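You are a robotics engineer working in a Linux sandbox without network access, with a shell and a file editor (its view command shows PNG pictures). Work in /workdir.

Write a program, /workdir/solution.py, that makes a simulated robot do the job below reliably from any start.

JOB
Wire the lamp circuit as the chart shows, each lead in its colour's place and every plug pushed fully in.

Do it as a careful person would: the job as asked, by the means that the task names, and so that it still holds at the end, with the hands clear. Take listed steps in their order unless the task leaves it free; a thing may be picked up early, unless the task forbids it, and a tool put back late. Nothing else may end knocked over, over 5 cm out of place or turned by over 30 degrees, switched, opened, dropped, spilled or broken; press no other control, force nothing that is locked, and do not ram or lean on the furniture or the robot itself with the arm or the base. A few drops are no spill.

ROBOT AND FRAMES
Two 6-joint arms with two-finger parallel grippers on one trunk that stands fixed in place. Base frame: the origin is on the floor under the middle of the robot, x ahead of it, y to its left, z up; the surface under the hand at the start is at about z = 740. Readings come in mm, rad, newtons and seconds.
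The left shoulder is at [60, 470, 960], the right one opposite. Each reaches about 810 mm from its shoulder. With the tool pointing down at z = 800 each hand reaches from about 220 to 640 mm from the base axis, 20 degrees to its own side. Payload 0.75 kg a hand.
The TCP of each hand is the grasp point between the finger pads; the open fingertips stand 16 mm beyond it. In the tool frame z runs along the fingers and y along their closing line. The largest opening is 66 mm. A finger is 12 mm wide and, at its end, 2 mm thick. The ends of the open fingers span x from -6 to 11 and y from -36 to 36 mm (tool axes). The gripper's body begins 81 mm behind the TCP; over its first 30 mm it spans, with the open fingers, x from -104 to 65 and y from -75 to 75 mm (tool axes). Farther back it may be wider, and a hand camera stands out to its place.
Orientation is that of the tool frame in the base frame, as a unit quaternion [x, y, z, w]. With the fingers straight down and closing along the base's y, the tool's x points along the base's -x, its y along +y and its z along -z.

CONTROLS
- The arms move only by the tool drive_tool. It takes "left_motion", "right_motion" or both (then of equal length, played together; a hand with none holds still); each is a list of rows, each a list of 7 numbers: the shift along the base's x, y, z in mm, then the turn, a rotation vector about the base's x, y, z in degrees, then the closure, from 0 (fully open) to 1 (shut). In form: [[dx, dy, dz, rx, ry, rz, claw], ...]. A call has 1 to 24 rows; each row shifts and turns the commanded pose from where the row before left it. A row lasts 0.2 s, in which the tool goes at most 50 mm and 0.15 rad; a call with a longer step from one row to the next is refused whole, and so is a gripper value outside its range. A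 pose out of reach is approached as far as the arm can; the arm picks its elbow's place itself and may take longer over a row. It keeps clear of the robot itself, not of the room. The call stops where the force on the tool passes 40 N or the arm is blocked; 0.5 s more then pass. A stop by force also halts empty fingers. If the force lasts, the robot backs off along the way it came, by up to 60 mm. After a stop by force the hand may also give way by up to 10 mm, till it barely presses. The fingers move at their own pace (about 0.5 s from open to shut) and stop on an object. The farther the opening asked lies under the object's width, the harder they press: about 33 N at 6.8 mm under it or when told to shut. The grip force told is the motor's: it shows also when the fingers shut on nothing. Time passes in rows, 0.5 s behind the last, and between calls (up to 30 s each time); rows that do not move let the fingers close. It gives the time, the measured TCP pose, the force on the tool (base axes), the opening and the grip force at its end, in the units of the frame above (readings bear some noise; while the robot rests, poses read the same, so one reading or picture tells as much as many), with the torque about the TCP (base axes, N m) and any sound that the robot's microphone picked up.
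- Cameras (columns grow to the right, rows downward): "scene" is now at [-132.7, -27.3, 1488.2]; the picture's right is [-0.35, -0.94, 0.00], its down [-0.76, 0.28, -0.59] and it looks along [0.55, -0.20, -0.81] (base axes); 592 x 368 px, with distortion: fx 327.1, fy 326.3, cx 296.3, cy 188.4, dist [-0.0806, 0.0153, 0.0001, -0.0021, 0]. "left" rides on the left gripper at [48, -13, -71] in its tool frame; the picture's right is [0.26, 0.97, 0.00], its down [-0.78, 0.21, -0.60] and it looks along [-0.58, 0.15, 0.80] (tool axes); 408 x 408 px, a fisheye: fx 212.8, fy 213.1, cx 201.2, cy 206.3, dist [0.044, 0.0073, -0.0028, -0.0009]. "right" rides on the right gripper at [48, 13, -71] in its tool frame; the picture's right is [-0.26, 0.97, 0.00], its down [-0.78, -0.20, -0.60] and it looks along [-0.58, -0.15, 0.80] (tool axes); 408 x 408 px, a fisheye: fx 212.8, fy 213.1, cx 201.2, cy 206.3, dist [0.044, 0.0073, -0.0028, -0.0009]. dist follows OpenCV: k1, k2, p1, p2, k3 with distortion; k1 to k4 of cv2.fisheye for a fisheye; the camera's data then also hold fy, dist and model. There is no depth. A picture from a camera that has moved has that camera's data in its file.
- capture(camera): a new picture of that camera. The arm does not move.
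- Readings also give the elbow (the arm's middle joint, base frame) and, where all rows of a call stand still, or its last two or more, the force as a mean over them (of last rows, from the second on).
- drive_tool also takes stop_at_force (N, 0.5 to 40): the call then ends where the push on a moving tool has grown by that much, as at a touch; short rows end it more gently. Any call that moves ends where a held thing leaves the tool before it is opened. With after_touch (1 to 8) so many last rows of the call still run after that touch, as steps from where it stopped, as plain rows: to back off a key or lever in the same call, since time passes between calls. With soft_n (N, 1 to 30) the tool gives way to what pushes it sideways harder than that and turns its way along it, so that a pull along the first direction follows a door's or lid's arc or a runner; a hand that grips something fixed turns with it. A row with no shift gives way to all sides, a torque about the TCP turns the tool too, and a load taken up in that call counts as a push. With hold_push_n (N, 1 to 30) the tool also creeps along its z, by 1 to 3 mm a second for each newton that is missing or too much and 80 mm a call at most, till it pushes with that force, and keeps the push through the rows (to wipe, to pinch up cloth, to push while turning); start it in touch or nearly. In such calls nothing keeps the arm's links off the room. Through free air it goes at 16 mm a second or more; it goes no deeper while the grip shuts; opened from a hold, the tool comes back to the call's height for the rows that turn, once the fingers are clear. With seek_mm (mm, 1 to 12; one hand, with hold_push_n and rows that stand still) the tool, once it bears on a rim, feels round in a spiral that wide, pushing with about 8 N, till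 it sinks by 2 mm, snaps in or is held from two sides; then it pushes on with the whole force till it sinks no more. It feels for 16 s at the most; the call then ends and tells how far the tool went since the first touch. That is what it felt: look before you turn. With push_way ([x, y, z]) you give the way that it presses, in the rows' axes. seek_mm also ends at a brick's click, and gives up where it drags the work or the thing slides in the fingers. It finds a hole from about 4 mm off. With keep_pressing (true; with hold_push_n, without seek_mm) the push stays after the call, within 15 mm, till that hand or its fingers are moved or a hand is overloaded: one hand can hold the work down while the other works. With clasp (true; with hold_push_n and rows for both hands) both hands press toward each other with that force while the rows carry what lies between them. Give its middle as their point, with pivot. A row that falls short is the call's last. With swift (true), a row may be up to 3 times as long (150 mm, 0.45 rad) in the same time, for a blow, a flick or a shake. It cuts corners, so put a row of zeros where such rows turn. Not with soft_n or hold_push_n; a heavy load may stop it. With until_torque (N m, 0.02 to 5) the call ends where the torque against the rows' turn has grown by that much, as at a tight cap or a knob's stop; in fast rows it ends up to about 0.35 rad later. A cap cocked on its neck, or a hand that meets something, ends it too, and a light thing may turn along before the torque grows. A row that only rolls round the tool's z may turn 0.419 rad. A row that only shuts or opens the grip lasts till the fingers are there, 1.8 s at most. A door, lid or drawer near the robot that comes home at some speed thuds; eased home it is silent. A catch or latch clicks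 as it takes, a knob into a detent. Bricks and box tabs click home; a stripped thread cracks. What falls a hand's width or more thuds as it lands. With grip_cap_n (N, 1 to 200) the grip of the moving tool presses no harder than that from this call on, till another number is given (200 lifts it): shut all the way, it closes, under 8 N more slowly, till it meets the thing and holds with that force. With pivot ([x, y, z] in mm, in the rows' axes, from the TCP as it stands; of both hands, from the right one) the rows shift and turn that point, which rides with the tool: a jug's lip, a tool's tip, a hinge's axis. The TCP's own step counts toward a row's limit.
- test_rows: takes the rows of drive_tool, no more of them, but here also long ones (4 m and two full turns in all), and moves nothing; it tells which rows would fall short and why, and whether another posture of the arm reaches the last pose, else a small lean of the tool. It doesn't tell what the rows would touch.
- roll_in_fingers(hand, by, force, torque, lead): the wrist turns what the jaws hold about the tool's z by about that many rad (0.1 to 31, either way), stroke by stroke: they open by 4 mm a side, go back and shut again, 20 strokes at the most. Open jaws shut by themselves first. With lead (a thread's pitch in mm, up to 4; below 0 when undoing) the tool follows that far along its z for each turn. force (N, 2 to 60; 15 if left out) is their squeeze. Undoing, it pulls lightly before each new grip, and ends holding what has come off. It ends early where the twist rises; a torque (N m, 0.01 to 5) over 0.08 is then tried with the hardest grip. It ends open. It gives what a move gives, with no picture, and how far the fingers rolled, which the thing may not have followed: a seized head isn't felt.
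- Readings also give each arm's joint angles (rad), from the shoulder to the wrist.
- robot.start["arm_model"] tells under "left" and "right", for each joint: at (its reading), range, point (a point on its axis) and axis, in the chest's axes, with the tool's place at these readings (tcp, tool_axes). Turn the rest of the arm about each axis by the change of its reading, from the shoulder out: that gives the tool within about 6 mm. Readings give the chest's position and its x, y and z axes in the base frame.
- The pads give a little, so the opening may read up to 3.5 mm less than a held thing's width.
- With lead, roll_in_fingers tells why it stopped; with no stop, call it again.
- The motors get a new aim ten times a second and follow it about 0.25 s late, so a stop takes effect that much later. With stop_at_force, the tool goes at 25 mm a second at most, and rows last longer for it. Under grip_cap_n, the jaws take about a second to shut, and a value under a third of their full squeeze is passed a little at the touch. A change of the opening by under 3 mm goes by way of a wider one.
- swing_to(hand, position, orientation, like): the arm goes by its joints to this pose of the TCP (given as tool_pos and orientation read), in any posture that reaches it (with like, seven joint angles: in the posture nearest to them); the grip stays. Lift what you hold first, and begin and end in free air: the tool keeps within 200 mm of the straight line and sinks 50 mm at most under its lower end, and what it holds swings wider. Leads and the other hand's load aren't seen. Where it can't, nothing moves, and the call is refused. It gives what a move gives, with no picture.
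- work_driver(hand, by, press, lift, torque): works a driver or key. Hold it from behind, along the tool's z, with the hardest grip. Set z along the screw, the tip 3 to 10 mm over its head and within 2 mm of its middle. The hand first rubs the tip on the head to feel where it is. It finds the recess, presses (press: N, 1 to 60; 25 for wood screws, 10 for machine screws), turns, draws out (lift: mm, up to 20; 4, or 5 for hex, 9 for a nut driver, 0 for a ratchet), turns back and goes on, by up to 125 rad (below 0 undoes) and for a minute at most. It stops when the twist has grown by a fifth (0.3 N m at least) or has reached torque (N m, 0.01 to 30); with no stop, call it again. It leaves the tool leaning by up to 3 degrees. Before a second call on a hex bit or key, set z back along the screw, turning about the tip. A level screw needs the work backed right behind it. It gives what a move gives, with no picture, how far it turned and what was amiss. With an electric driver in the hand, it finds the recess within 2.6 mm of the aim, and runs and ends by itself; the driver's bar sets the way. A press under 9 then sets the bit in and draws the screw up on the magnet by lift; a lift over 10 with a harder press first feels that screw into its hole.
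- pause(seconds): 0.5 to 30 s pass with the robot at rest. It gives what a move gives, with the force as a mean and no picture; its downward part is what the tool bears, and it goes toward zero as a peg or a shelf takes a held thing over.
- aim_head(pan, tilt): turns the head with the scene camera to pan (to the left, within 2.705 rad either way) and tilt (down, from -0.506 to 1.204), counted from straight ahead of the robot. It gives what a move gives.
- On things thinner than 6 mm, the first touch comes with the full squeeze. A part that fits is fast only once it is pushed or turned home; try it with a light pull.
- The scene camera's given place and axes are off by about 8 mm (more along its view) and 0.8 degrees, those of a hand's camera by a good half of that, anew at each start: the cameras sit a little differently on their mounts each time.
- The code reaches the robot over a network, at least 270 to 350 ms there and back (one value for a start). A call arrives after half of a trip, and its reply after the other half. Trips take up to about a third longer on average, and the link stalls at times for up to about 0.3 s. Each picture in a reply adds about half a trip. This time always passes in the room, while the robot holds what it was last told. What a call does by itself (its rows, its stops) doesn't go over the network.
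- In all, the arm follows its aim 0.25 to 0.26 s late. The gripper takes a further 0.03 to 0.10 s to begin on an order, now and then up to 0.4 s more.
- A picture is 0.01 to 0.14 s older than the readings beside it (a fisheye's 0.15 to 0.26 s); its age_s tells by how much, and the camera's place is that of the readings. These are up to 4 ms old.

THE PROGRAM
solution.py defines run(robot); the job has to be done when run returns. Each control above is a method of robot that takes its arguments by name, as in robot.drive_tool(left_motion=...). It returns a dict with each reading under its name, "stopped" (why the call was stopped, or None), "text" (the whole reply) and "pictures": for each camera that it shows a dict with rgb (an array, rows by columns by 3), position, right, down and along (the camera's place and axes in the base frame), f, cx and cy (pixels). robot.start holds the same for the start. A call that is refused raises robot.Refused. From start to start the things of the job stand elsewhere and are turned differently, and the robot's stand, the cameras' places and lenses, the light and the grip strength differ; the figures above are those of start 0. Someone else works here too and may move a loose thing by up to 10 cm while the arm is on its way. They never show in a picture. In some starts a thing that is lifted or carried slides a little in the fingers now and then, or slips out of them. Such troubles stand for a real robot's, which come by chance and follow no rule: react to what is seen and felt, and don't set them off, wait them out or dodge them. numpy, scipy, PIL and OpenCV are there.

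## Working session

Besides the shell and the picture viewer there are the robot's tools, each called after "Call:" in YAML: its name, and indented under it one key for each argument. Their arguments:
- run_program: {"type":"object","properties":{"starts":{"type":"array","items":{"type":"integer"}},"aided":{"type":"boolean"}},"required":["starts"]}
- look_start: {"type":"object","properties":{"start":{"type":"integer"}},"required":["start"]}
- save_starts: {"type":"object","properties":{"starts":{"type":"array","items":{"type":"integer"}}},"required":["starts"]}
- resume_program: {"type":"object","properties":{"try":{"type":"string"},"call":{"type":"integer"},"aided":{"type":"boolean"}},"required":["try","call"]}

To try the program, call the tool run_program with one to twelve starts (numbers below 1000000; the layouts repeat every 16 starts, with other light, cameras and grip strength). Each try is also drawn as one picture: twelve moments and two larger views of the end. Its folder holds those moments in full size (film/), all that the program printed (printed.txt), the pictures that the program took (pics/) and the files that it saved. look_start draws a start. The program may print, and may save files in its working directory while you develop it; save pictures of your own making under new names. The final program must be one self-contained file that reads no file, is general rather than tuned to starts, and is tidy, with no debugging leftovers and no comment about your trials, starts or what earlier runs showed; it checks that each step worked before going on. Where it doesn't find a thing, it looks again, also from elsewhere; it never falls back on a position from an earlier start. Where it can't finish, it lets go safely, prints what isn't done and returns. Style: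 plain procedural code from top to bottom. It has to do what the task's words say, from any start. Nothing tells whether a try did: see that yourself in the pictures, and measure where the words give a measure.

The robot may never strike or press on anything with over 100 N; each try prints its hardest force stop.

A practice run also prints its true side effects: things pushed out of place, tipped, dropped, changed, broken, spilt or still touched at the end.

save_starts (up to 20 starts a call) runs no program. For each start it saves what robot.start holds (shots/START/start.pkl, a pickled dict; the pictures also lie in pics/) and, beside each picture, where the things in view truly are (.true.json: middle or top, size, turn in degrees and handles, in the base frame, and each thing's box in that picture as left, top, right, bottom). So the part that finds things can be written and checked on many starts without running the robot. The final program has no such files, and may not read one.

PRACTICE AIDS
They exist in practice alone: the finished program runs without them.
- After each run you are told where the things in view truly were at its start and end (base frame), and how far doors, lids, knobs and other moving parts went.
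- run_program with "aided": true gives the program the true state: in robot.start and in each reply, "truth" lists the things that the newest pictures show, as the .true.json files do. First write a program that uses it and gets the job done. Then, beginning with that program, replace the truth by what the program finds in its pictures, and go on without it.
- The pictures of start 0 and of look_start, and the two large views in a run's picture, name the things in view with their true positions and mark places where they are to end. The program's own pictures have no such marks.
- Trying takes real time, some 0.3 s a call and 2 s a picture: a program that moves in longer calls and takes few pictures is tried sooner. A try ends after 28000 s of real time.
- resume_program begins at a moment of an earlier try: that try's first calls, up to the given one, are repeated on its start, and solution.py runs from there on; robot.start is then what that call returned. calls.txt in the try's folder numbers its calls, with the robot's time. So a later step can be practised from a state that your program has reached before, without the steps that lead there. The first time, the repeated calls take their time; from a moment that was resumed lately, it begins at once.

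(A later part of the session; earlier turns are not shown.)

```bash
cd /workdir; cat parts/f_act.py
```

```text
def closure_for(width):
    return 1 - width / 66


def raised(T, z):
    return shifted(T, UP * max(0, z - T[2, 3]))


def cross_to(w, arm, goal, **options):
    """Go to a pose by a way that stays over the plugs and clear of the boxes."""
    here = tool(arm)
    for z in (825, 860, 900):
        ends = raised(here, z), raised(goal, z)
        d = gap(ends[1], ends[0])
        way = [pose(ends[0][:3, 3] + d[:3] * t, turn(d[3:] * t) @ ends[0][:3, :3]) for t in np.linspace(0, 1, 5)]
        if min(clearance(w, T, 66) for T in way[1:-1]) > 20:
            break
    return travel(w, arm, way + [goal], **options)


def park_pose(arm):
    return pose([300, 450 * arm.side, 1000], hand_axes(0, 0))


def take_turn(w, arm):
    """Park every arm but this one."""
    for other in w.arms:
        if other is not arm and not other.parked:
            other.parked = cross_to(w, other, park_pose(other))


def look(w, arm):
    """A picture of a hand's camera, which also corrects the estimate; with its place and its free part."""
    camera = snap(w, arm.name)
    mask = free_view(camera, arm.mount, arm.width)
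    free = mask.copy()
    if arm.held is not None:
        for sections in PLUG:
            cover(free, camera, arm.mount, carry(arm.held, solid(sections)[::2]))
        free = cv2.erode(free, np.ones((5, 5), np.uint8))
    seen = sight_sockets(w, arm, camera, free, [socket for socket in SOCKETS if socket not in w.seated])
    eye = tool(arm) @ arm.mount
    note('look', arm=arm.name, eye=eye, mount=arm.mount, tool=tool(arm), state=w.state.copy(), seen=seen, held=arm.held, width=arm.width, seated=set(w.seated))  # DEV
    return SimpleNamespace(camera=camera, eye=eye, mask=mask, free=free, seen=seen)


def bare_table(w, view):
    """The view without the boxes and the plugs that are in them."""
    mask = view.mask.copy()
    for box in range(4):
        cover(mask, view.camera, view.eye, carry(box_pose(w, box), box_corners(box, 5)))
    for socket in w.seated:
        cover(mask, view.camera, view.eye, carry(socket_pose(w.state, socket), solid([(0, 9, 4), (45, 9, 4)])[::2]))
    return SimpleNamespace(camera=view.camera, eye=view.eye, mask=mask)


def view_point(w, arm, point, distance, wishes, width):
    """Bring a point into view between the fingers, at the first (heading, tilt) that suits the arm."""
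    ray = np.array([0, 0, 16]) - arm.mount[:3, 3]
    spot = arm.mount[:3, 3] + ray * distance / np.linalg.norm(ray)
    goals = [pose(point, hand_axes(*wish)) @ pose(-spot) for wish in wishes]
    costs = [rank + strain(w, arm, goal, width) + 1000 * (clearance(w, goal, width) < 25) for rank, goal in enumerate(goals)]
    if min(costs) > 100:
        return None
    cross_to(w, arm, goals[np.argmin(costs)], closure=closure_for(width), rest=1)
    return look(w, arm)


def overview(w):
    """A picture of the table from the head and the boxes' middles in it; these are None if a box isn't found."""
    for pan, tilt in ((0, 0.85), (0.2, 0.95), (-0.2, 0.75)):
        w.robot.aim_head(pan=pan, tilt=tilt)
        camera = snap(w, "scene")
        middles = find_boxes(camera)
        if middles is not None:
            break
    return camera, middles


def survey(w):
    """The table as the head sees it with the arms out of the way; follows boxes that have been moved."""
    take_turn(w, None)
    camera, middles = overview(w)
    if middles is None:
        return None
    boxes = w.state[48:].reshape(4, 3)[:, :2]
    offset = np.median(boxes - middles, 0)
    note('survey', moved=middles + offset - boxes, offset=offset, state=w.state.copy(), seated=set(w.seated))  # DEV
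    for box, moved in enumerate(middles + offset - boxes):
        if np.linalg.norm(moved) > 15:
            boxes[box] += moved
            loosen_box(w, box, 5, 0.1)
    mask = np.ones(camera["image"].shape[:2], np.float32)
    return bare_table(w, SimpleNamespace(camera=camera, eye=shifted(given_eye(camera), np.r_[offset, 0]), mask=mask))


def learn_mount(w, arm):
    for x, y in ((310, 170), (300, 60), (320, 280)):
        cross_to(w, arm, pose([x, y * arm.side, 810], hand_axes(0, 0)), closure=0, rest=1)
        views = [(snap(w, arm.name), arm.width)]
        drive(w, arm, [], closure=closure_for(OPENING), rest=3)
        mount = fit_mount(arm.mount, views + [(snap(w, arm.name), arm.width)])
        if mount is not None:
            arm.mount = mount
            return True
    return False


def learn_arm(w, arm):
    """Look at the sockets from several postures, till the arm's errors are known."""
    inward = -arm.side
    red, outer, across = ((1, 0), (0, 0), (2, 0)) if arm.side > 0 else ((2, 0), (3, 1), (1, 1))
    for distance in (230, 200, 260):
        wishes = [(inward * heading, tilt) for heading, tilt in ((0, 25), (20, 25), (0, 10), (35, 30))]
        view = view_point(w, arm, socket_pose(w.state, red)[:3, 3], distance, wishes, 66)
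        if view and red in view.seen:
            break
    else:
        return False
    for socket, distance, heading, tilt in ((red, 160, 25, 15), (outer, 220, -20, 10), (outer, 160, 10, 28), (across, 200, 20, 30)):
        wishes = [(inward * heading, tilt), (inward * heading, 15), (inward * 15, 20), (inward * 35, 30)]
        view_point(w, arm, socket_pose(w.state, socket)[:3, 3], distance, wishes, 66)
    return True


def over(plug, grip, height):
    """Tool pose on the way down to a grip."""
    return level(plug) @ pose([-0.2 * height, 0, height]) @ grip


def hover(w, arm, plug, grip):
    goal, closure = over(plug, grip, 48), closure_for(opening_at(-grip[0, 3]))
    if np.linalg.norm(gap(goal, tool(arm))[:3]) < 50:
        travel(w, arm, [over(plug, grip, 64), goal], closure=closure, rest=1)
    else:
        cross_to(w, arm, goal, closure=closure, rest=1)


def pick(w, arm, colour, plug, grip, strict):
    """From over a plug, go down looking at it and shut the fingers; tells whether they shut on something."""
    target = tool(arm)[:3, 3]
    for height, gain in ((28, 1), (15, 0.8), (6, 0.6), (-1, 0.6)):
        target, last = over(plug, grip, height)[:3, 3], target
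        advance(w, arm, target - last + gain * (last - tool(arm)[:3, 3]), step=12, closure=closure_for(opening_at(-grip[0, 3])))
        note('down', e=level(plug)[:3, :3].T @ (tool(arm)[:3, 3] - target), rot=gap(tool(arm), over(plug, grip, 0))[3:], f=arm.force)  # DEV
        if height == 15:
            view, free_force = look(w, arm), arm.force[2]
            plug, share = best_fit(view, view.eye, colour, [level(plug)], LYING_SPREAD)
            note('fit', plug=plug, share=share, colour=colour, crowd=crowding(view, colour, plug))  # DEV
            if share < 0.35 or strict and crowding(view, colour, plug)[0] > 2 * CROWDED:
                return False
    for _ in range(2):
        if arm.force[2] < free_force + 3:
            advance(w, arm, -2.5 * UP)
            note('down', e=level(plug)[:3, :3].T @ (tool(arm)[:3, 3] - target), rot=np.zeros(3), f=arm.force)  # DEV
    look(w, arm)  # DEV
    if tool(arm)[2, 3] > target[2] + 7:
        return False
    arm.held = centred(np.linalg.inv(tool(arm)) @ level(plug))
    drive(w, arm, [], closure=1, rest=4)
    note('shut', width=arm.width, held=arm.held)  # DEV
    return holds(arm) if strict else 1.5 < arm.width < 14.5


def holds(arm):
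    return 9 < arm.width < 13


def centred(held):
    """A plug's pose in the tool frame once the fingers have shut on it."""
    pitch = np.arctan2(held[2, 0], -held[0, 0])
    return pose(middle(held) * [1, 0, 1], turn([0, np.pi + pitch, 0])) @ pose([30, 0, 0])


def release(w, arm):
    drive(w, arm, [], closure=closure_for(OPENING), rest=3)
    arm.held = None


def let_go(w, arm):
    release(w, arm)
    travel(w, arm, [shifted(tool(arm), [-12, 0, 48])], rest=1)


def put_down(w, arm, place):
    """Carry what the hand holds low over the table and lay it down."""
    goal = place @ np.linalg.inv(arm.held)
    z = max(tool(arm)[2, 3], goal[2, 3] + 14)
    if arm.width > 1.5 and travel(w, arm, [raised(tool(arm), z), raised(goal, z)], step=15):
        for height in (7, 0):
            advance(w, arm, goal[:3, 3] + UP * height - tool(arm)[:3, 3], step=10)
            note('lay', e=tool(arm)[:3, 3] - goal[:3, 3], f=arm.force, width=arm.width)  # DEV


def tip(arm):
    return (tool(arm) @ arm.held)[:3, 3]


def see_held(arm, view, colour):
    """How the plug sits in the fingers, even if it has slid or tipped in them; None if it isn't made out."""
    held, share = best_fit(view, arm.mount, colour, [centred(arm.held)], HELD_SPREAD)
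    if share < 0.55:
        guesses = [centred(arm.held) @ pose([slide - 34, 0, 0], turn([0, tipped, 0])) @ pose([34, 0, 0])
                   for slide in (-6, 0, 6) for tipped in (-0.25, 0, 0.25)]
        other, better = best_fit(view, arm.mount, colour, guesses, HELD_SPREAD)
        held, share = (other, better) if better > share + 0.12 else (held, share)
    note('held', held=held, before=arm.held, share=share, colour=colour)  # DEV
    return held if share > 0.35 else None


def mouth_pose(w, arm, socket, roll):
    """Tool pose with the pin at the socket's mouth, and the line of sight to it then."""
    frame = socket_pose(w.state, socket)
    goal = frame @ roll @ np.linalg.inv(arm.held)
    sight = goal[:3, :3] @ (arm.held[:3, 3] - arm.mount[:3, 3])
    return goal, sight / (sight @ frame[:3, 0])


def on_approach(sight, before):
    """Shift from the mouth to the way in, so far before it: in line of sight at last, and lower before that."""
    shift = -sight * before
    shift[2] = min(shift[2], 2 + 0.15 * before, 9) if before > 0 else shift[2]
    return shift


def side_step(w, arm, view, socket, roll):
    """The shift across the way in from which the fingers hide least of the ring."""
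    frame, (goal, sight) = socket_pose(w.state, socket), mouth_pose(w, arm, socket, roll)
    ring, costs = carry(frame, solid([(0, 5, 5), (0, 9, 9)])), {}
    for step in range(-16, 17, 2):
        eye = shifted(goal, on_approach(sight, 28) + frame[:3, 1] * step) @ arm.mount
        costs[step] = 0.015 * abs(step) - sample(view.free, pixels(view.camera, eye, ring)[None]).mean()
    return frame[:3, 1] * min(costs, key=costs.get)


def stage(w, arm, job):
    """Line the plug up before its socket, with both in sight; gives the turn about the pin and the side step."""
    step = np.zeros(3)
    for attempt in range(4):
        cost, roll = best_roll(w, arm, job.socket, np.linalg.inv(arm.held))
        if cost > 100:
            return None
        goal, sight = mouth_pose(w, arm, job.socket, roll)
        goal = shifted(goal, on_approach(sight, 70) + UP * 8 + step)
        if np.linalg.norm(gap(goal, tool(arm))[:3]) < 90 and tool(arm)[2, 3] > 780:
            travel(w, arm, [shifted(goal, [-12, 0, 6]), goal], rest=1)
        else:
            cross_to(w, arm, goal, rest=1)
        view = look(w, arm)
        held = see_held(arm, view, job.colour) if holds(arm) else None
        if held is None:
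            return None
        arm.held = held
        step = side_step(w, arm, view, job.socket, roll)
        askew = np.linalg.norm(np.cross((tool(arm) @ held)[:3, 0], socket_pose(w.state, job.socket)[:3, 0]))
        note('stage', askew=np.degrees(askew), step=step[1], seen=job.socket in view.seen)  # DEV
        if askew < 0.055 and (job.socket in view.seen or attempt > 1):
            break
        if job.socket not in view.seen and attempt > 0:
            loosen_box(w, job.socket[0], 2.5, 0.02)
    return roll, step


def run_up(w, arm, job, roll, step, aside):
    """Lead the pin to the mouth in ever shorter steps; gives how far left and up of the estimate it arrived."""
    target = tip(arm)
    for before, gain, across in ((50, 1, 1), (35, 1, 1), (24, 1, 1), (14, 0.8, 0.2), (8, 0.6, 0), (3, 0.5, 0), (-2, 0.4, 0)):
        frame, sight = socket_pose(w.state, job.socket), mouth_pose(w, arm, job.socket, roll)[1]
        target, last = carry(frame, np.r_[0, aside]) + on_approach(sight, before) + step * across, target
        advance(w, arm, target - last + gain * (last - tip(arm)), step=10)
        note('run', before=before, e=tip(arm) - target, f=arm.force, rot=gap(tool(arm), mouth_pose(w, arm, job.socket, roll)[0])[3:])  # DEV
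        if not holds(arm):
            return None
        if 5 < before < 30:
            view = look(w, arm)
            held = see_held(arm, view, job.colour)
            if held is None:
                return None
            if np.linalg.norm(np.subtract(*pixels(view.camera, arm.mount, np.array([held[:3, 3], arm.held[:3, 3]])))) > 3:
                arm.held = held
    look(w, arm)  # DEV
    off = tip(arm) - frame[:3, 3]
    return ((off - sight * (off @ frame[:3, 0])) @ frame[:3, :3])[1:]


def push_home(w, arm, socket, limit):
    """Push the lined-up plug along its axis, letting the socket guide it; tells whether the pin went in."""
    frame, free, rest = socket_pose(w.state, socket), arm.lag.copy(), arm.force
    start, axis, felt = tool(arm), frame[:3, 0], 0.0
    depth = (tip(arm) - frame[:3, 3]) @ axis
    went_in = socket in w.seated
    for _ in range(14):
        moved = tool(arm)[:3, 3] - start[:3, 3]
        q = joints_for(arm, shifted(start, 0.7 * moved + axis * (0.3 * moved @ axis + 4)), arm.q, arm.errors)
        if q is None:
            break
        force = axis * min(felt + (3 if went_in else 0.5), limit)
        wrench = np.r_[force, np.cross(start[:3, :3] @ arm.held[:3, 3], force)]
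        done = drive(w, arm, [chain(arm, q + free + chain(arm, q)[1].T @ wrench / STIFFNESS)[0]], step=6)
        gained = (tip(arm) - frame[:3, 3]) @ axis - depth
        depth, felt = depth + gained, max(0, (rest - arm.force) @ axis)
        went_in = went_in or depth > 7
        note('push', depth=depth, felt=felt, side=tool(arm)[:3, 3] - start[:3, 3], f=arm.force - rest)  # DEV
        if not (done and holds(arm)) or (felt > limit and gained < 1.5 if went_in else felt > 7.5):
            break
    drive(w, arm, [chain(arm, arm.q + free)[0]], step=12)
    for box in range(4):
        loosen_box(w, box, *((5, 0.05) if box == socket[0] and went_in else (0.5, 0.004)))
    return went_in


def secure(w, arm, job, roll):
    """Let the plug straighten in its socket, take it anew and push it home; tells whether it's in, with no pin to be seen."""
    grip = np.linalg.inv(arm.held)
    w.seated.add(job.socket)
    for pushes in (1, 2, 3, 4):
        plug = level(tool(arm) @ arm.held) @ pose([-2, 0, SOCKET_HEIGHT - 6]) @ roll
        release(w, arm)
        view = look(w, arm)
        fit, share = best_fit(view, view.eye, job.colour, [plug @ pose([x, 0, 0]) for x in (-4, 0, 3)], SEATED_SPREAD, False)
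        note('seat', share=share, plug=fit, guess=plug, bare=bare_pin(view, fit, job.socket), off=gap(tool(arm), fit @ grip))  # DEV
        if share > 0.35:
            plug = fit
            sight_seated(w, job.socket, plug)
        if pushes > 1 and (share <= 0.35 or bare_pin(view, plug, job.socket) < 2.5):
            return True
        goal = shifted(plug @ grip, -UP)
        if abs(gap(goal, tool(arm))[5]) > 0.035 or np.linalg.norm(gap(goal, tool(arm))[:3]) > 5:
            travel(w, arm, [goal], rest=1)
        for _ in range(2):
            across = (np.linalg.inv(tool(arm)) @ goal)[1, 3]
            if abs(across) > 1:
                advance(w, arm, tool(arm)[:3, 1] * across)
        note('regrip', off=gap(tool(arm), goal))  # DEV
        arm.held = centred(np.linalg.inv(tool(arm)) @ plug)
        drive(w, arm, [], closure=1, rest=4)
        if arm.width < 9:
            w.seated.remove(job.socket)
            return False
        push_home(w, arm, job.socket, 23)
    w.doubtful.add(job.socket)
    return False


def likeliest_aside(misses):
    """Where beside the estimate the hole most likely is, after misses at these places."""
    span = np.arange(-40, 41) / 10
    places = np.stack(np.meshgrid(span, span), -1)
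    belief = (1 + (places ** 2).sum(2) / 2) ** -2
    for miss in misses:
        belief *= 1 - 0.9 * np.exp(-((places - miss) ** 2).sum(2) ** 2)
    return places.reshape(-1, 2)[cv2.GaussianBlur(belief, (0, 0), 7).argmax()]


def insert(w, arm, job):
    """Put the held plug into its socket; tells whether it went in."""
    misses = []
    for _ in range(7):
        way = stage(w, arm, job)
        arrived = None if way is None else run_up(w, arm, job, *way, likeliest_aside(misses))
        if arrived is None:
            return False
        went_in = push_home(w, arm, job.socket, 20)
        note('poke', at=arrived, went_in=went_in)  # DEV
        if went_in:
            return secure(w, arm, job, way[0])
        misses.append(arrived)
        drive(w, arm, [shifted(arm.aim, -socket_pose(w.state, job.socket)[:3, 0] * 30)])
    return False


def count_near(plugs, plug):
    return sum(np.linalg.norm(middle(other) - middle(plug)) < 25 for other in plugs)


def loose_plugs(w, scene):
    """A job for each empty socket: roughly where its plug lies, or else the next place at which to look for it."""
    boxes, jobs = w.state[48:].reshape(4, 3), []
    area = (235, boxes[:, 0].mean()), (boxes[3, 1] - 220, boxes[0, 1] + 150)
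    for colour in COLOURS:
        sockets = [socket for socket in SOCKETS if w.chart[socket] == colour and socket not in w.seated]
        spots = [(score + 0.3 * (plug[0, 0] > 0.5) - 0.45 * count_near(w.refuted, plug), plug)
                 for plug, score in (spot_plugs(scene, colour, *area) if sockets else [])]
        plugs = [plug for score, plug in sorted(spots, key=lambda spot: -spot[0])[:len(sockets)] if score > 0.45]
        plugs.sort(key=lambda plug: -plug[1, 3])
        if len(plugs) < len(sockets):
            sockets.sort(key=lambda socket: sum(abs(socket_pose(w.state, socket)[1, 3] - plug[1, 3]) for plug in plugs))
        for socket in sockets[len(plugs):]:
            x, y = ((-70, 0), (-130, 60), (-130, -60), (-65, 80), (-65, -80))[w.tries[socket] % 5]
            plugs.append(lying(*carry(socket_pose(w.state, socket), [x, y, 0])[:2], 0))
        jobs += [SimpleNamespace(colour=colour, plug=plug, socket=socket) for plug, socket in zip(plugs, sockets)]
    return jobs


def close_in(w, scene, job, aside):
    """Bring a hand over a job's plug; gives the plug's exact pose and the plan for it, or None."""
    plug, way = job.plug, plan(w, scene, job, job.plug, np.zeros(len(HANDLES)), aside)
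    for _ in range(3):
        arm = way[0] if way else w.arms[int(plug[1, 3] < 0)]
        take_turn(w, arm)
        note('aim', arm=arm.name, way=way and way[1:], plug=plug)  # DEV
        if way:
            hover(w, arm, plug, way[1])
            view = look(w, arm)
        else:
            view = view_point(w, arm, middle(plug), 200, [(0, 10), (0, -15), (-25 * arm.side, 25)], 66)
        plugs = find_plugs(bare_table(w, view), job.colour) if view else []
        if not count_near(plugs, plug):
            w.refuted.append(plug)
        plug = min(plugs, key=lambda found: np.linalg.norm(middle(found) - middle(plug)), default=None)
        note('hover', plug=plug, crowd=plugs and crowding(view, job.colour, plug))  # DEV
        way = plan(w, scene, job, level(plug), crowding(view, job.colour, plug), aside) if plugs else None
        if way is None:
            return None
        off = gap(over(plug, way[1], 48), tool(way[0]))
        if np.linalg.norm(off[:3]) < 16 and np.linalg.norm(off[3:]) < 0.11:
            return (plug, *way)
    take_turn(w, way[0])
    hover(w, way[0], plug, way[1])
    return (plug, *way)


def work_on(w, scene, job, aside):
    """Take a plug to its socket, or aside if that is asked for or needed first."""
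    note('plan', colour=job.colour, socket=job.socket, plug=job.plug, aside=aside)  # DEV
    way = close_in(w, scene, job, aside)
    if way is None:
        note('result', result='no way')  # DEV
        return
    plug, arm, grip, place = way
    note('way', arm=arm.name, grip=grip, place=place)  # DEV
    result = 'no grip'  # DEV
    if pick(w, arm, job.colour, plug, grip, place is None):
        result = 'moved' if place is not None else 'in'  # DEV
        if place is not None:
            put_down(w, arm, place)
        elif not insert(w, arm, job) and job.socket not in w.seated:
            result = 'missed'  # DEV
            w.missed.append((job.socket, arm.name))
            if arm.width > 9:
                put_down(w, arm, level(plug))
    let_go(w, arm)
    look(w, arm)  # DEV
    note('result', result=result + '?' * (job.socket in w.doubtful))  # DEV


def run(robot):
    w = SimpleNamespace(robot=robot, arms=[make_arm(robot.start, name) for name in ("left", "right")],
                        seated=set(), doubtful=set(), refuted=[], missed=[], tries=dict.fromkeys(SOCKETS, 0))
    for arm in w.arms:
        arm.parked = travel(w, arm, [park_pose(arm)])
    camera, middles = overview(w)
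    if middles is None:
        print("Not done: the four boxes were not found.")
        return
    start_estimate(w, middles)
    w.chart = {socket: colour for colour, sockets in LEADS.items() for socket in sockets}
    for arm in w.arms[::-1]:
        take_turn(w, arm)
        if not (learn_mount(w, arm) and learn_arm(w, arm)):
            print("Not done: the %s hand could not be calibrated." % arm.name)
            return
    cleared = []
    for _ in range(22):
        scene = survey(w)
        jobs = loose_plugs(w, scene) if scene else []
        if not jobs:
            break
        hindered = np.array([[hindrance(w, job.socket, other.colour, other.plug) for other in jobs] for job in jobs])
        first = np.argmin(hindered.sum(1) + [0.3 * w.tries[job.socket] for job in jobs])
        job, victim = jobs[first], jobs[hindered[first].argmax()]
        if hindered[first].max() > 0.5 and cleared.count(victim.socket) < 2:
            cleared.append(victim.socket)
            work_on(w, scene, victim, True)
        else:
            w.tries[job.socket] += 1
            work_on(w, scene, job, w.tries[job.socket] % 3 == 0)
    take_turn(w, None)
    for socket in SOCKETS:
        if socket not in w.seated or socket in w.doubtful:
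            print("Not done: the %s plug is not fully in the %s." % (w.chart[socket], BOXES[socket[0]].name))
```

```bash
cd /workdir; cat parts/a_core.py parts/a0_const.py parts/b_see.py
```

```text
from types import SimpleNamespace

import cv2
import numpy as np
from numpy.lib.stride_tricks import sliding_window_view
from scipy.ndimage import gaussian_filter1d
from scipy.optimize import least_squares
from scipy.spatial.transform import Rotation

JOINTS = [0, 1, 3, 4, 5, 6]
FRICTION_BAND = np.array([3.0, 11.0, 6.0, 1.5, 1.5, 3.0]) / 1000
SAG = np.array([0.0, 10.0, -22.0, 0.0, 8.0, 0.0]) / 1000
ARM_SPREAD = np.r_[0.025, 0.025, 0.03, 0.04, 0.05, 0.04, [0.02] * 6, [3.0] * 3, [0.01] * 3, [1.0] * 3, [0.007] * 3]
STIFFNESS = np.array([80, 250, 250, 60, 175, 22]) * 1000.0
WORK_POSTURE = np.array([0.8, 0.4, 1.7, -0.2, 0.8, 1.0])


def turn(rotvec):
    return cv2.Rodrigues(np.asarray(rotvec, float))[0]


def pose(position=(0, 0, 0), axes=np.eye(3)):
    T = np.eye(4)
    T[:3, :3], T[:3, 3] = axes, position
    return T


def carry(T, points):
    return np.asarray(points, float) @ T[:3, :3].T + T[:3, 3]


def gap(A, B):
    """Shift and rotation vector that lead from pose B to pose A."""
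    return np.r_[A[:3, 3] - B[:3, 3], Rotation.from_matrix(A[:3, :3] @ B[:3, :3].T).as_rotvec()]


def heading_of(T):
    return np.arctan2(T[1, 0], T[0, 0])


def hand_axes(heading, tilt):
    """Fingers down, leaning by tilt towards the heading (both in degrees)."""
    return turn([0, 0, np.radians(heading)]) @ turn([0, np.radians(180 - tilt), 0])


def chain(arm, q):
    """Tool pose and Jacobian of the ideal arm."""
    T, axes, points = np.eye(4), [], []
    for axis, point, angle in zip(arm.axes, arm.points, q - arm.home):
        axes.append(T[:3, :3] @ axis)
        points.append(carry(T, point))
        R = turn(axis * angle)
        T = T @ pose(point - R @ point, R)
    T = T @ arm.tool
    return T, np.vstack([np.cross(axes, T[:3, 3] - points).T, np.transpose(axes)])


def true_pose(arm, q, errors):
    """Tool pose of an arm with errors in its joints, its base and its flange."""
    T = chain(arm, q + errors[:6] + errors[6:12] * (q - WORK_POSTURE))[0]
    R, shoulder = turn(errors[15:18]), arm.points[1]
    return pose(shoulder - R @ shoulder + errors[12:15], R) @ T @ pose(errors[18:21], turn(errors[21:24]))


def joints_for(arm, goal, q, errors=np.zeros(24)):
    """Joint readings near q at which the tool is at the goal, or None."""
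    for _ in range(30):
        miss = gap(goal, true_pose(arm, q, errors))
        if np.abs(miss[:3]).max() < 0.005 and np.abs(miss[3:]).max() < 2e-5:
            return q
        step = np.linalg.lstsq(chain(arm, q + errors[:6])[1], miss, rcond=None)[0]
        q = q + step * min(1, 0.4 / np.abs(step).max())
    return None


def read_arm(arm, reply):
    arm.read = pose(reply[arm.name + "_tool_pos"], Rotation.from_quat(reply[arm.name + "_orientation"]).as_matrix())
    q = np.array(reply[arm.name + "_joint angles"])[JOINTS]
    T, jacobian = chain(arm, q)
    scale = np.array([1, 1, 1, 200, 200, 200])
    weighted = jacobian * scale[:, None]
    arm.q = q + np.linalg.solve(weighted.T @ weighted + np.eye(6), weighted.T @ (gap(arm.read, T) * scale))
    arm.width = reply[arm.name + "_gripper_width"]
    arm.force = np.array(reply[arm.name + "_wrist_force"])


def given_eye(camera):
    axes = np.transpose([camera["right"], camera["down"], camera["along"]])
    return pose(camera["position"], Rotation.from_matrix(axes).as_matrix())


def make_arm(start, name):
    model, chest = start["arm_model"][name], np.array(start["chest position"])
    axes = np.array(model["axis"])[JOINTS]
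    arm = SimpleNamespace(
        name=name, side=1 if name == "left" else -1, closure=0.0,
        axes=axes / np.linalg.norm(axes, axis=1)[:, None], points=np.array(model["point"])[JOINTS] + chest,
        home=np.array(model["at"])[JOINTS], limits=np.array(model["range"])[JOINTS],
        tool=pose(chest + model["tcp"], Rotation.from_matrix(np.transpose(model["tool_axes"])).as_matrix()),
        errors=np.zeros(24), sag=SAG.copy(), held=None, parked=False)
    read_arm(arm, start)
    arm.aim, arm.lag = arm.read, np.zeros(6)
    arm.mount = np.linalg.inv(arm.read) @ given_eye(start["pictures"][name])
    return arm


def tool(arm):
    return true_pose(arm, arm.q, arm.errors)


def drive(w, arm, aims, closure=None, step=35, rest=0):
    """Lead the commanded pose through the aims; tells whether the call ran to its end."""
    arm.closure = arm.closure if closure is None else closure
    rows = []
    for aim in aims:
        d = gap(aim, arm.aim)
        n = int(max(np.linalg.norm(d[:3]) / step, np.linalg.norm(d[3:]) / 0.12)) + 1
        rows += [np.r_[d[:3] / n, np.degrees(d[3:] / n), arm.closure].tolist()] * n
        arm.aim = aim
    rows += [[0, 0, 0, 0, 0, 0, arm.closure]] * rest
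    for first in range(0, len(rows), 24):
        reply = w.robot.drive_tool(**{arm.name + "_motion": rows[first:first + 24]})
        read_arm(arm, reply)
        if reply["stopped"]:
            arm.aim = arm.read
            break
    aimed = joints_for(arm, arm.aim, arm.q)
    arm.lag = arm.sag.copy() if aimed is None else aimed - arm.q
    return not reply["stopped"]


def travel(w, arm, goals, **options):
    """Go through the goals, allowing for the joints' sag and friction."""
    q, aims = arm.q, []
    for goal in goals:
        q, last = joints_for(arm, goal, q, arm.errors), q
        if q is None:
            return False
        way = np.clip((q - last) / 0.01, -1, 1)
        aims.append(chain(arm, q + arm.sag + way * FRICTION_BAND)[0])
    arm.parked = False
    done = drive(w, arm, aims, **options)
    if done:
        arm.sag = np.where(np.abs(way) > 0.5, arm.lag - way * FRICTION_BAND, arm.sag)
    return done


def shifted(T, shift):
    return pose(shift) @ T


def advance(w, arm, shift, **options):
    """A short step without a turn, for the last stretch of an approach."""
    return drive(w, arm, [shifted(arm.aim, arm.read[:3, :3] @ tool(arm)[:3, :3].T @ shift)], **options)

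TABLE = 740.0
SOCKET_HEIGHT = 42.0
RED, BLACK, YELLOW, BLUE = (125, 25, 15), (22, 19, 15), (150, 110, 12), (30, 55, 105)
BOXES = [
    SimpleNamespace(name="switch", width=104, height=80, pitch=44, rings=(YELLOW, YELLOW), face=(130, 118, 90),
                    lid=(0.09, 0.26, 0.49)),
    SimpleNamespace(name="supply", width=130, height=110, pitch=48, rings=(RED, BLACK), face=(30, 42, 58),
                    lid=(-0.95, -0.5, 0.15)),
    SimpleNamespace(name="ammeter", width=130, height=125, pitch=48, rings=(RED, BLACK), face=(62, 57, 52),
                    lid=(-0.14, 0.08, 0.44)),
    SimpleNamespace(name="lamp", width=104, height=80, pitch=44, rings=(BLUE, BLUE), face=(34, 58, 32),
                    lid=(-0.72, -0.13, -0.09))]
BOX_DEPTH = 120.0
RING_RADII = [2.2, 3.0, 7.7, 8.2]
SOCKETS = [(box, right) for box in range(4) for right in (0, 1)]
JOINT_DROOP = [0, -0.012, 0.02, 0, -0.03, 0]
COLOURS = ("red", "blue", "yellow", "black")
LEADS = {"red": [(0, 1), (1, 0)], "blue": [(2, 1), (3, 0)], "yellow": [(0, 0), (2, 0)], "black": [(1, 1), (3, 1)]}
AGAINST_WOOD = {"red": (-0.7, 0.7, 0), "blue": (0.5, 0, -0.5), "yellow": (0, 0, 1.5), "pin": (1, 0, -1)}
# Pin, body, relief and cable as sections: place behind the tip, half width, radius of the corners.
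PLUG = [[(0, 1.35, 1.35), (5.5, 1.8, 1.8), (16.5, 1.8, 1.8)],
        [(16.5, 5.1, 2.3), (17.1, 5.7, 2.9), (45.8, 5.7, 2.9), (46.4, 5.1, 2.3)],
        [(46.4, 4.9, 4.9), (59.3, 2.6, 2.6)], [(59.3, 2, 2), (66, 2, 2)]]
PIN = 16.5
HALO = {"red": 0.2, "blue": 0.3, "yellow": 1.1, "black": 0.35, "pin": -0.1}
LYING_SPREAD = np.array([4, 3, 1.5, 0.02, 0.03, 0.15])
HELD_SPREAD = np.array([2.5, 0.4, 2.0, 0.02, 0.06, 0.015])
SEATED_SPREAD = np.array([4, 3, 1.0, 0.1, 0.02, 0.1])
OPENING = 25.0
# Ways to hold a plug: the hand's tilt, and how far the pin's tip stands ahead of the TCP.
GRIPS = [(20, 36), (15, 38), (25, 35), (10, 42), (30, 35), (20, 40)]
# Where to hold a plug that is only to be moved aside: body, its front, relief, cable.
HANDLES = [36, 26, 54, 66]
CROWDED = 0.012
UP = np.array([0.0, 0.0, 1.0])
DECK = (185, 840)


def project(camera, points):
    """Pixels of points given in the camera's axes."""
    x, y, z = np.moveaxis(points, -1, 0)
    k = camera["dist"]
    if camera["model"] == "fisheye":
        r = np.hypot(x, y) + 1e-9
        t = np.arctan2(r, z)
        s = t * np.polyval([k[3], k[2], k[1], k[0], 1], t * t) / r
        u, v = x * s, y * s
    else:
        a, b = x / z, y / z
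        r2 = a * a + b * b
        s = np.polyval([k[4], k[1], k[0], 1], r2)
        u = a * s + 2 * k[2] * a * b + k[3] * (r2 + 2 * a * a)
        v = b * s + k[2] * (r2 + 2 * b * b) + 2 * k[3] * a * b
    return np.stack([camera["f"] * u + camera["cx"], camera["fy"] * v + camera["cy"]], -1)


def pixels(camera, eye, points):
    return project(camera, (points - eye[:3, 3]) @ eye[:3, :3])


def sample(image, uv):
    uv = uv.astype(np.float32)
    return cv2.remap(image, uv[..., 0], uv[..., 1], cv2.INTER_LINEAR)


def snap(w, name):
    camera = dict(w.robot.capture(camera=name)["pictures"][name])
    camera["image"] = camera["rgb"].astype(np.float32)
    camera["log"] = np.log(camera["image"] + 10)
    return camera


def table_grid(xs, ys, z):
    x, y = np.meshgrid(xs, ys, indexing="ij")
    return np.stack([x, y, np.full(x.shape, z)], -1)


def find_boxes(camera):
    """Middles of the boxes, from the colours of their lids in a scene picture; None if one is missing."""
    eye = given_eye(camera)
    table = sample(camera["log"], pixels(camera, eye, table_grid(np.arange(280, 420, 5), np.arange(-200, 200, 5), TABLE)))
    wood = np.median(table, (0, 1))
    middles = []
    for box in BOXES:
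        grid = table_grid(np.arange(300, 780, 2), np.arange(-600, 600, 2), TABLE + box.height)
        d = sample(camera["log"], pixels(camera, eye, grid)) - wood - np.float32(box.lid)
        light = d.mean(2, keepdims=True)
        like = np.exp(-((d - light) ** 2).sum(2) / 0.1 ** 2 - (light[..., 0] / 0.22) ** 2)
        across = box.width // 2 | 1
        inner, outer = cv2.blur(like, (across, 61)), cv2.blur(like, (across + 16, 77))
        score = 2 * inner - outer * (across + 16) * 77 / (across * 61)
        best = np.unravel_index(score.argmax(), score.shape)
        if score[best] < 0.3:
            return None
        middles.append(grid[best][:2])
    return np.array(middles)


def finger_point(width, side, depth, front, outer):
    """A point on one of a finger's long edges, so far behind its end, in the tool frame."""
    x = -(2.1 + 0.354 * depth) if front else 7.5 + 0.197 * depth
    y = 1.59 + 0.435 * depth if outer else min(0.09 + 0.092 * depth, 4.0)
    return np.array([x, side * (width / 2 + y), 16 - depth])


def finger_outline(width, mount):
    """Points on the fingers' outline, its direction there, and points inside it."""
    points, ways, insides = [], [], []
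    for side in (1, -1):
        edges = [((2, False, True), (22, False, True), 14)]
        if side * mount[1, 3] < width / 2:
            edges += [((2, True, False), (32, True, False), 14), ((0, True, False), (0, False, False), 5)]
        else:
            edges += [((2, False, False), (22, False, False), 14)]
        for a, b, n in edges:
            a, b = finger_point(width, side, *a), finger_point(width, side, *b)
            points += list(np.linspace(a, b, n))
            ways += [(b - a) / np.linalg.norm(b - a)] * n
            insides += [[1.8, side * (width / 2 + 2.5), 6]] * n
    return np.array(points), np.array(ways), np.array(insides)


def outline_pixels(camera, eye, outline):
    """Pixels of an outline and its outward normals there."""
    points, ways, insides = outline
    uv = pixels(camera, eye, points)
    normals = (pixels(camera, eye, points + ways) - uv)[:, ::-1] * [-1, 1]
    normals /= np.linalg.norm(normals, axis=1)[:, None]
    return uv, normals * np.sign(((uv - pixels(camera, eye, insides)) * normals).sum(1))[:, None]


def trace_edges(image, uv, normals, reach, least):
    """The steepest rise of the image along each normal, and whether it is a clear one."""
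    along = np.arange(-reach - 2, reach + 2.01, 0.25)
    profile = sample(image, uv[:, None] + along[None, :, None] * normals[:, None])
    slope = gaussian_filter1d(profile, 3, axis=1, order=1) * 4
    i, j = np.arange(len(uv)), slope[:, 8:-8].argmax(1) + 8
    a, b, c = slope[i, j - 1], slope[i, j], slope[i, j + 1]
    clear = (b >= a) & (b >= c) & (b > least)
    shift = along[j] + 0.125 * (a - c) / np.minimum(a - 2 * b + c, -1e-6)
    return uv + normals * (shift * clear)[:, None], clear


def robust(e):
    return np.sign(e) * np.sqrt(np.log1p(e * e))


def fit_mount(nominal, views):
    """The hand camera's true place on the tool, from the fingers in (picture, opening) views; None if unsure."""
    def mount(v):
        return pose(nominal[:3, 3] + v[:3], turn(v[3:]) @ nominal[:3, :3])

    span = np.arange(-12, 12.1, 0.8)
    shifts = np.stack(np.meshgrid(span, span, np.arange(-16, 16.1, 2)), -1).reshape(-1, 3) @ nominal[:3, :3].T
    camera, width = views[0]
    outline = finger_outline(width, nominal)
    normals = outline_pixels(camera, nominal, outline)[1]
    smooth = cv2.GaussianBlur(camera["log"].mean(2), (0, 0), 1.5)
    slopes = np.dstack([cv2.Sobel(smooth, -1, 1, 0), cv2.Sobel(smooth, -1, 0, 1)]) / 8
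    rise = (sample(slopes, pixels(camera, nominal, outline[0] - shifts[:, None])) * normals).sum(2)
    v = np.r_[shifts[np.minimum(rise, 0.15).mean(1).argmax()], 0, 0, 0]
    for reach in (4, 3, 2):
        found = []
        for camera, width in views:
            outline = finger_outline(width, mount(v))
            uv, normals = outline_pixels(camera, mount(v), outline)
            edge, clear = trace_edges(camera["image"].mean(2), uv, normals, reach, 6)
            found.append((camera, outline[0][clear], edge[clear], normals[clear], clear.mean()))

        def misfit(v):
            return np.concatenate([((pixels(c, mount(v), p) - e) * n).sum(1) for c, p, e, n, _ in found])

        v = least_squares(lambda v: np.r_[robust(misfit(v) / 0.5), v[:3] / 6, v[3:] / 0.006], v, x_scale="jac").x
    sure = min(f[4] for f in found) > 0.6 and np.median(np.abs(misfit(v))) < 0.4
    return mount(v) if sure else None


def cover(mask, camera, eye, corners):
    """Blank what a convex body with these corners hides."""
    corners = np.asarray(corners, float)
    lines = corners[:, None, None] + np.linspace(0, 1, 7)[:, None] * (corners[None] - corners[:, None])[:, :, None]
    for line in pixels(camera, eye, lines):
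        hull = cv2.convexHull(np.round(line.reshape(-1, 2) * 8).astype(np.int32))
        cv2.fillConvexPoly(mask, hull, 0, shift=3)


def free_view(camera, mount, width):
    """1 where the hand camera sees past the gripper."""
    rows, columns = camera["image"].shape[:2]
    mask = np.zeros((rows, columns), np.uint8)
    cv2.circle(mask, (int(camera["cx"]), int(camera["cy"])), 232, 1, -1)
    for side in (1, -1):
        for depths, bulge in (((0, 45), 0), ((45, 70), 45), ((70, 95), 60)):
            corners = [finger_point(width, side, d, front, outer) + np.array([0, side, 0]) * bulge * outer * (d > 45)
                       for d in depths for front in (True, False) for outer in (True, False)]
            cover(mask, camera, mount, corners)
    mask[rows - 25:] = 0
    return cv2.erode(mask, np.ones((5, 5), np.uint8), borderValue=0).astype(np.float32)
```

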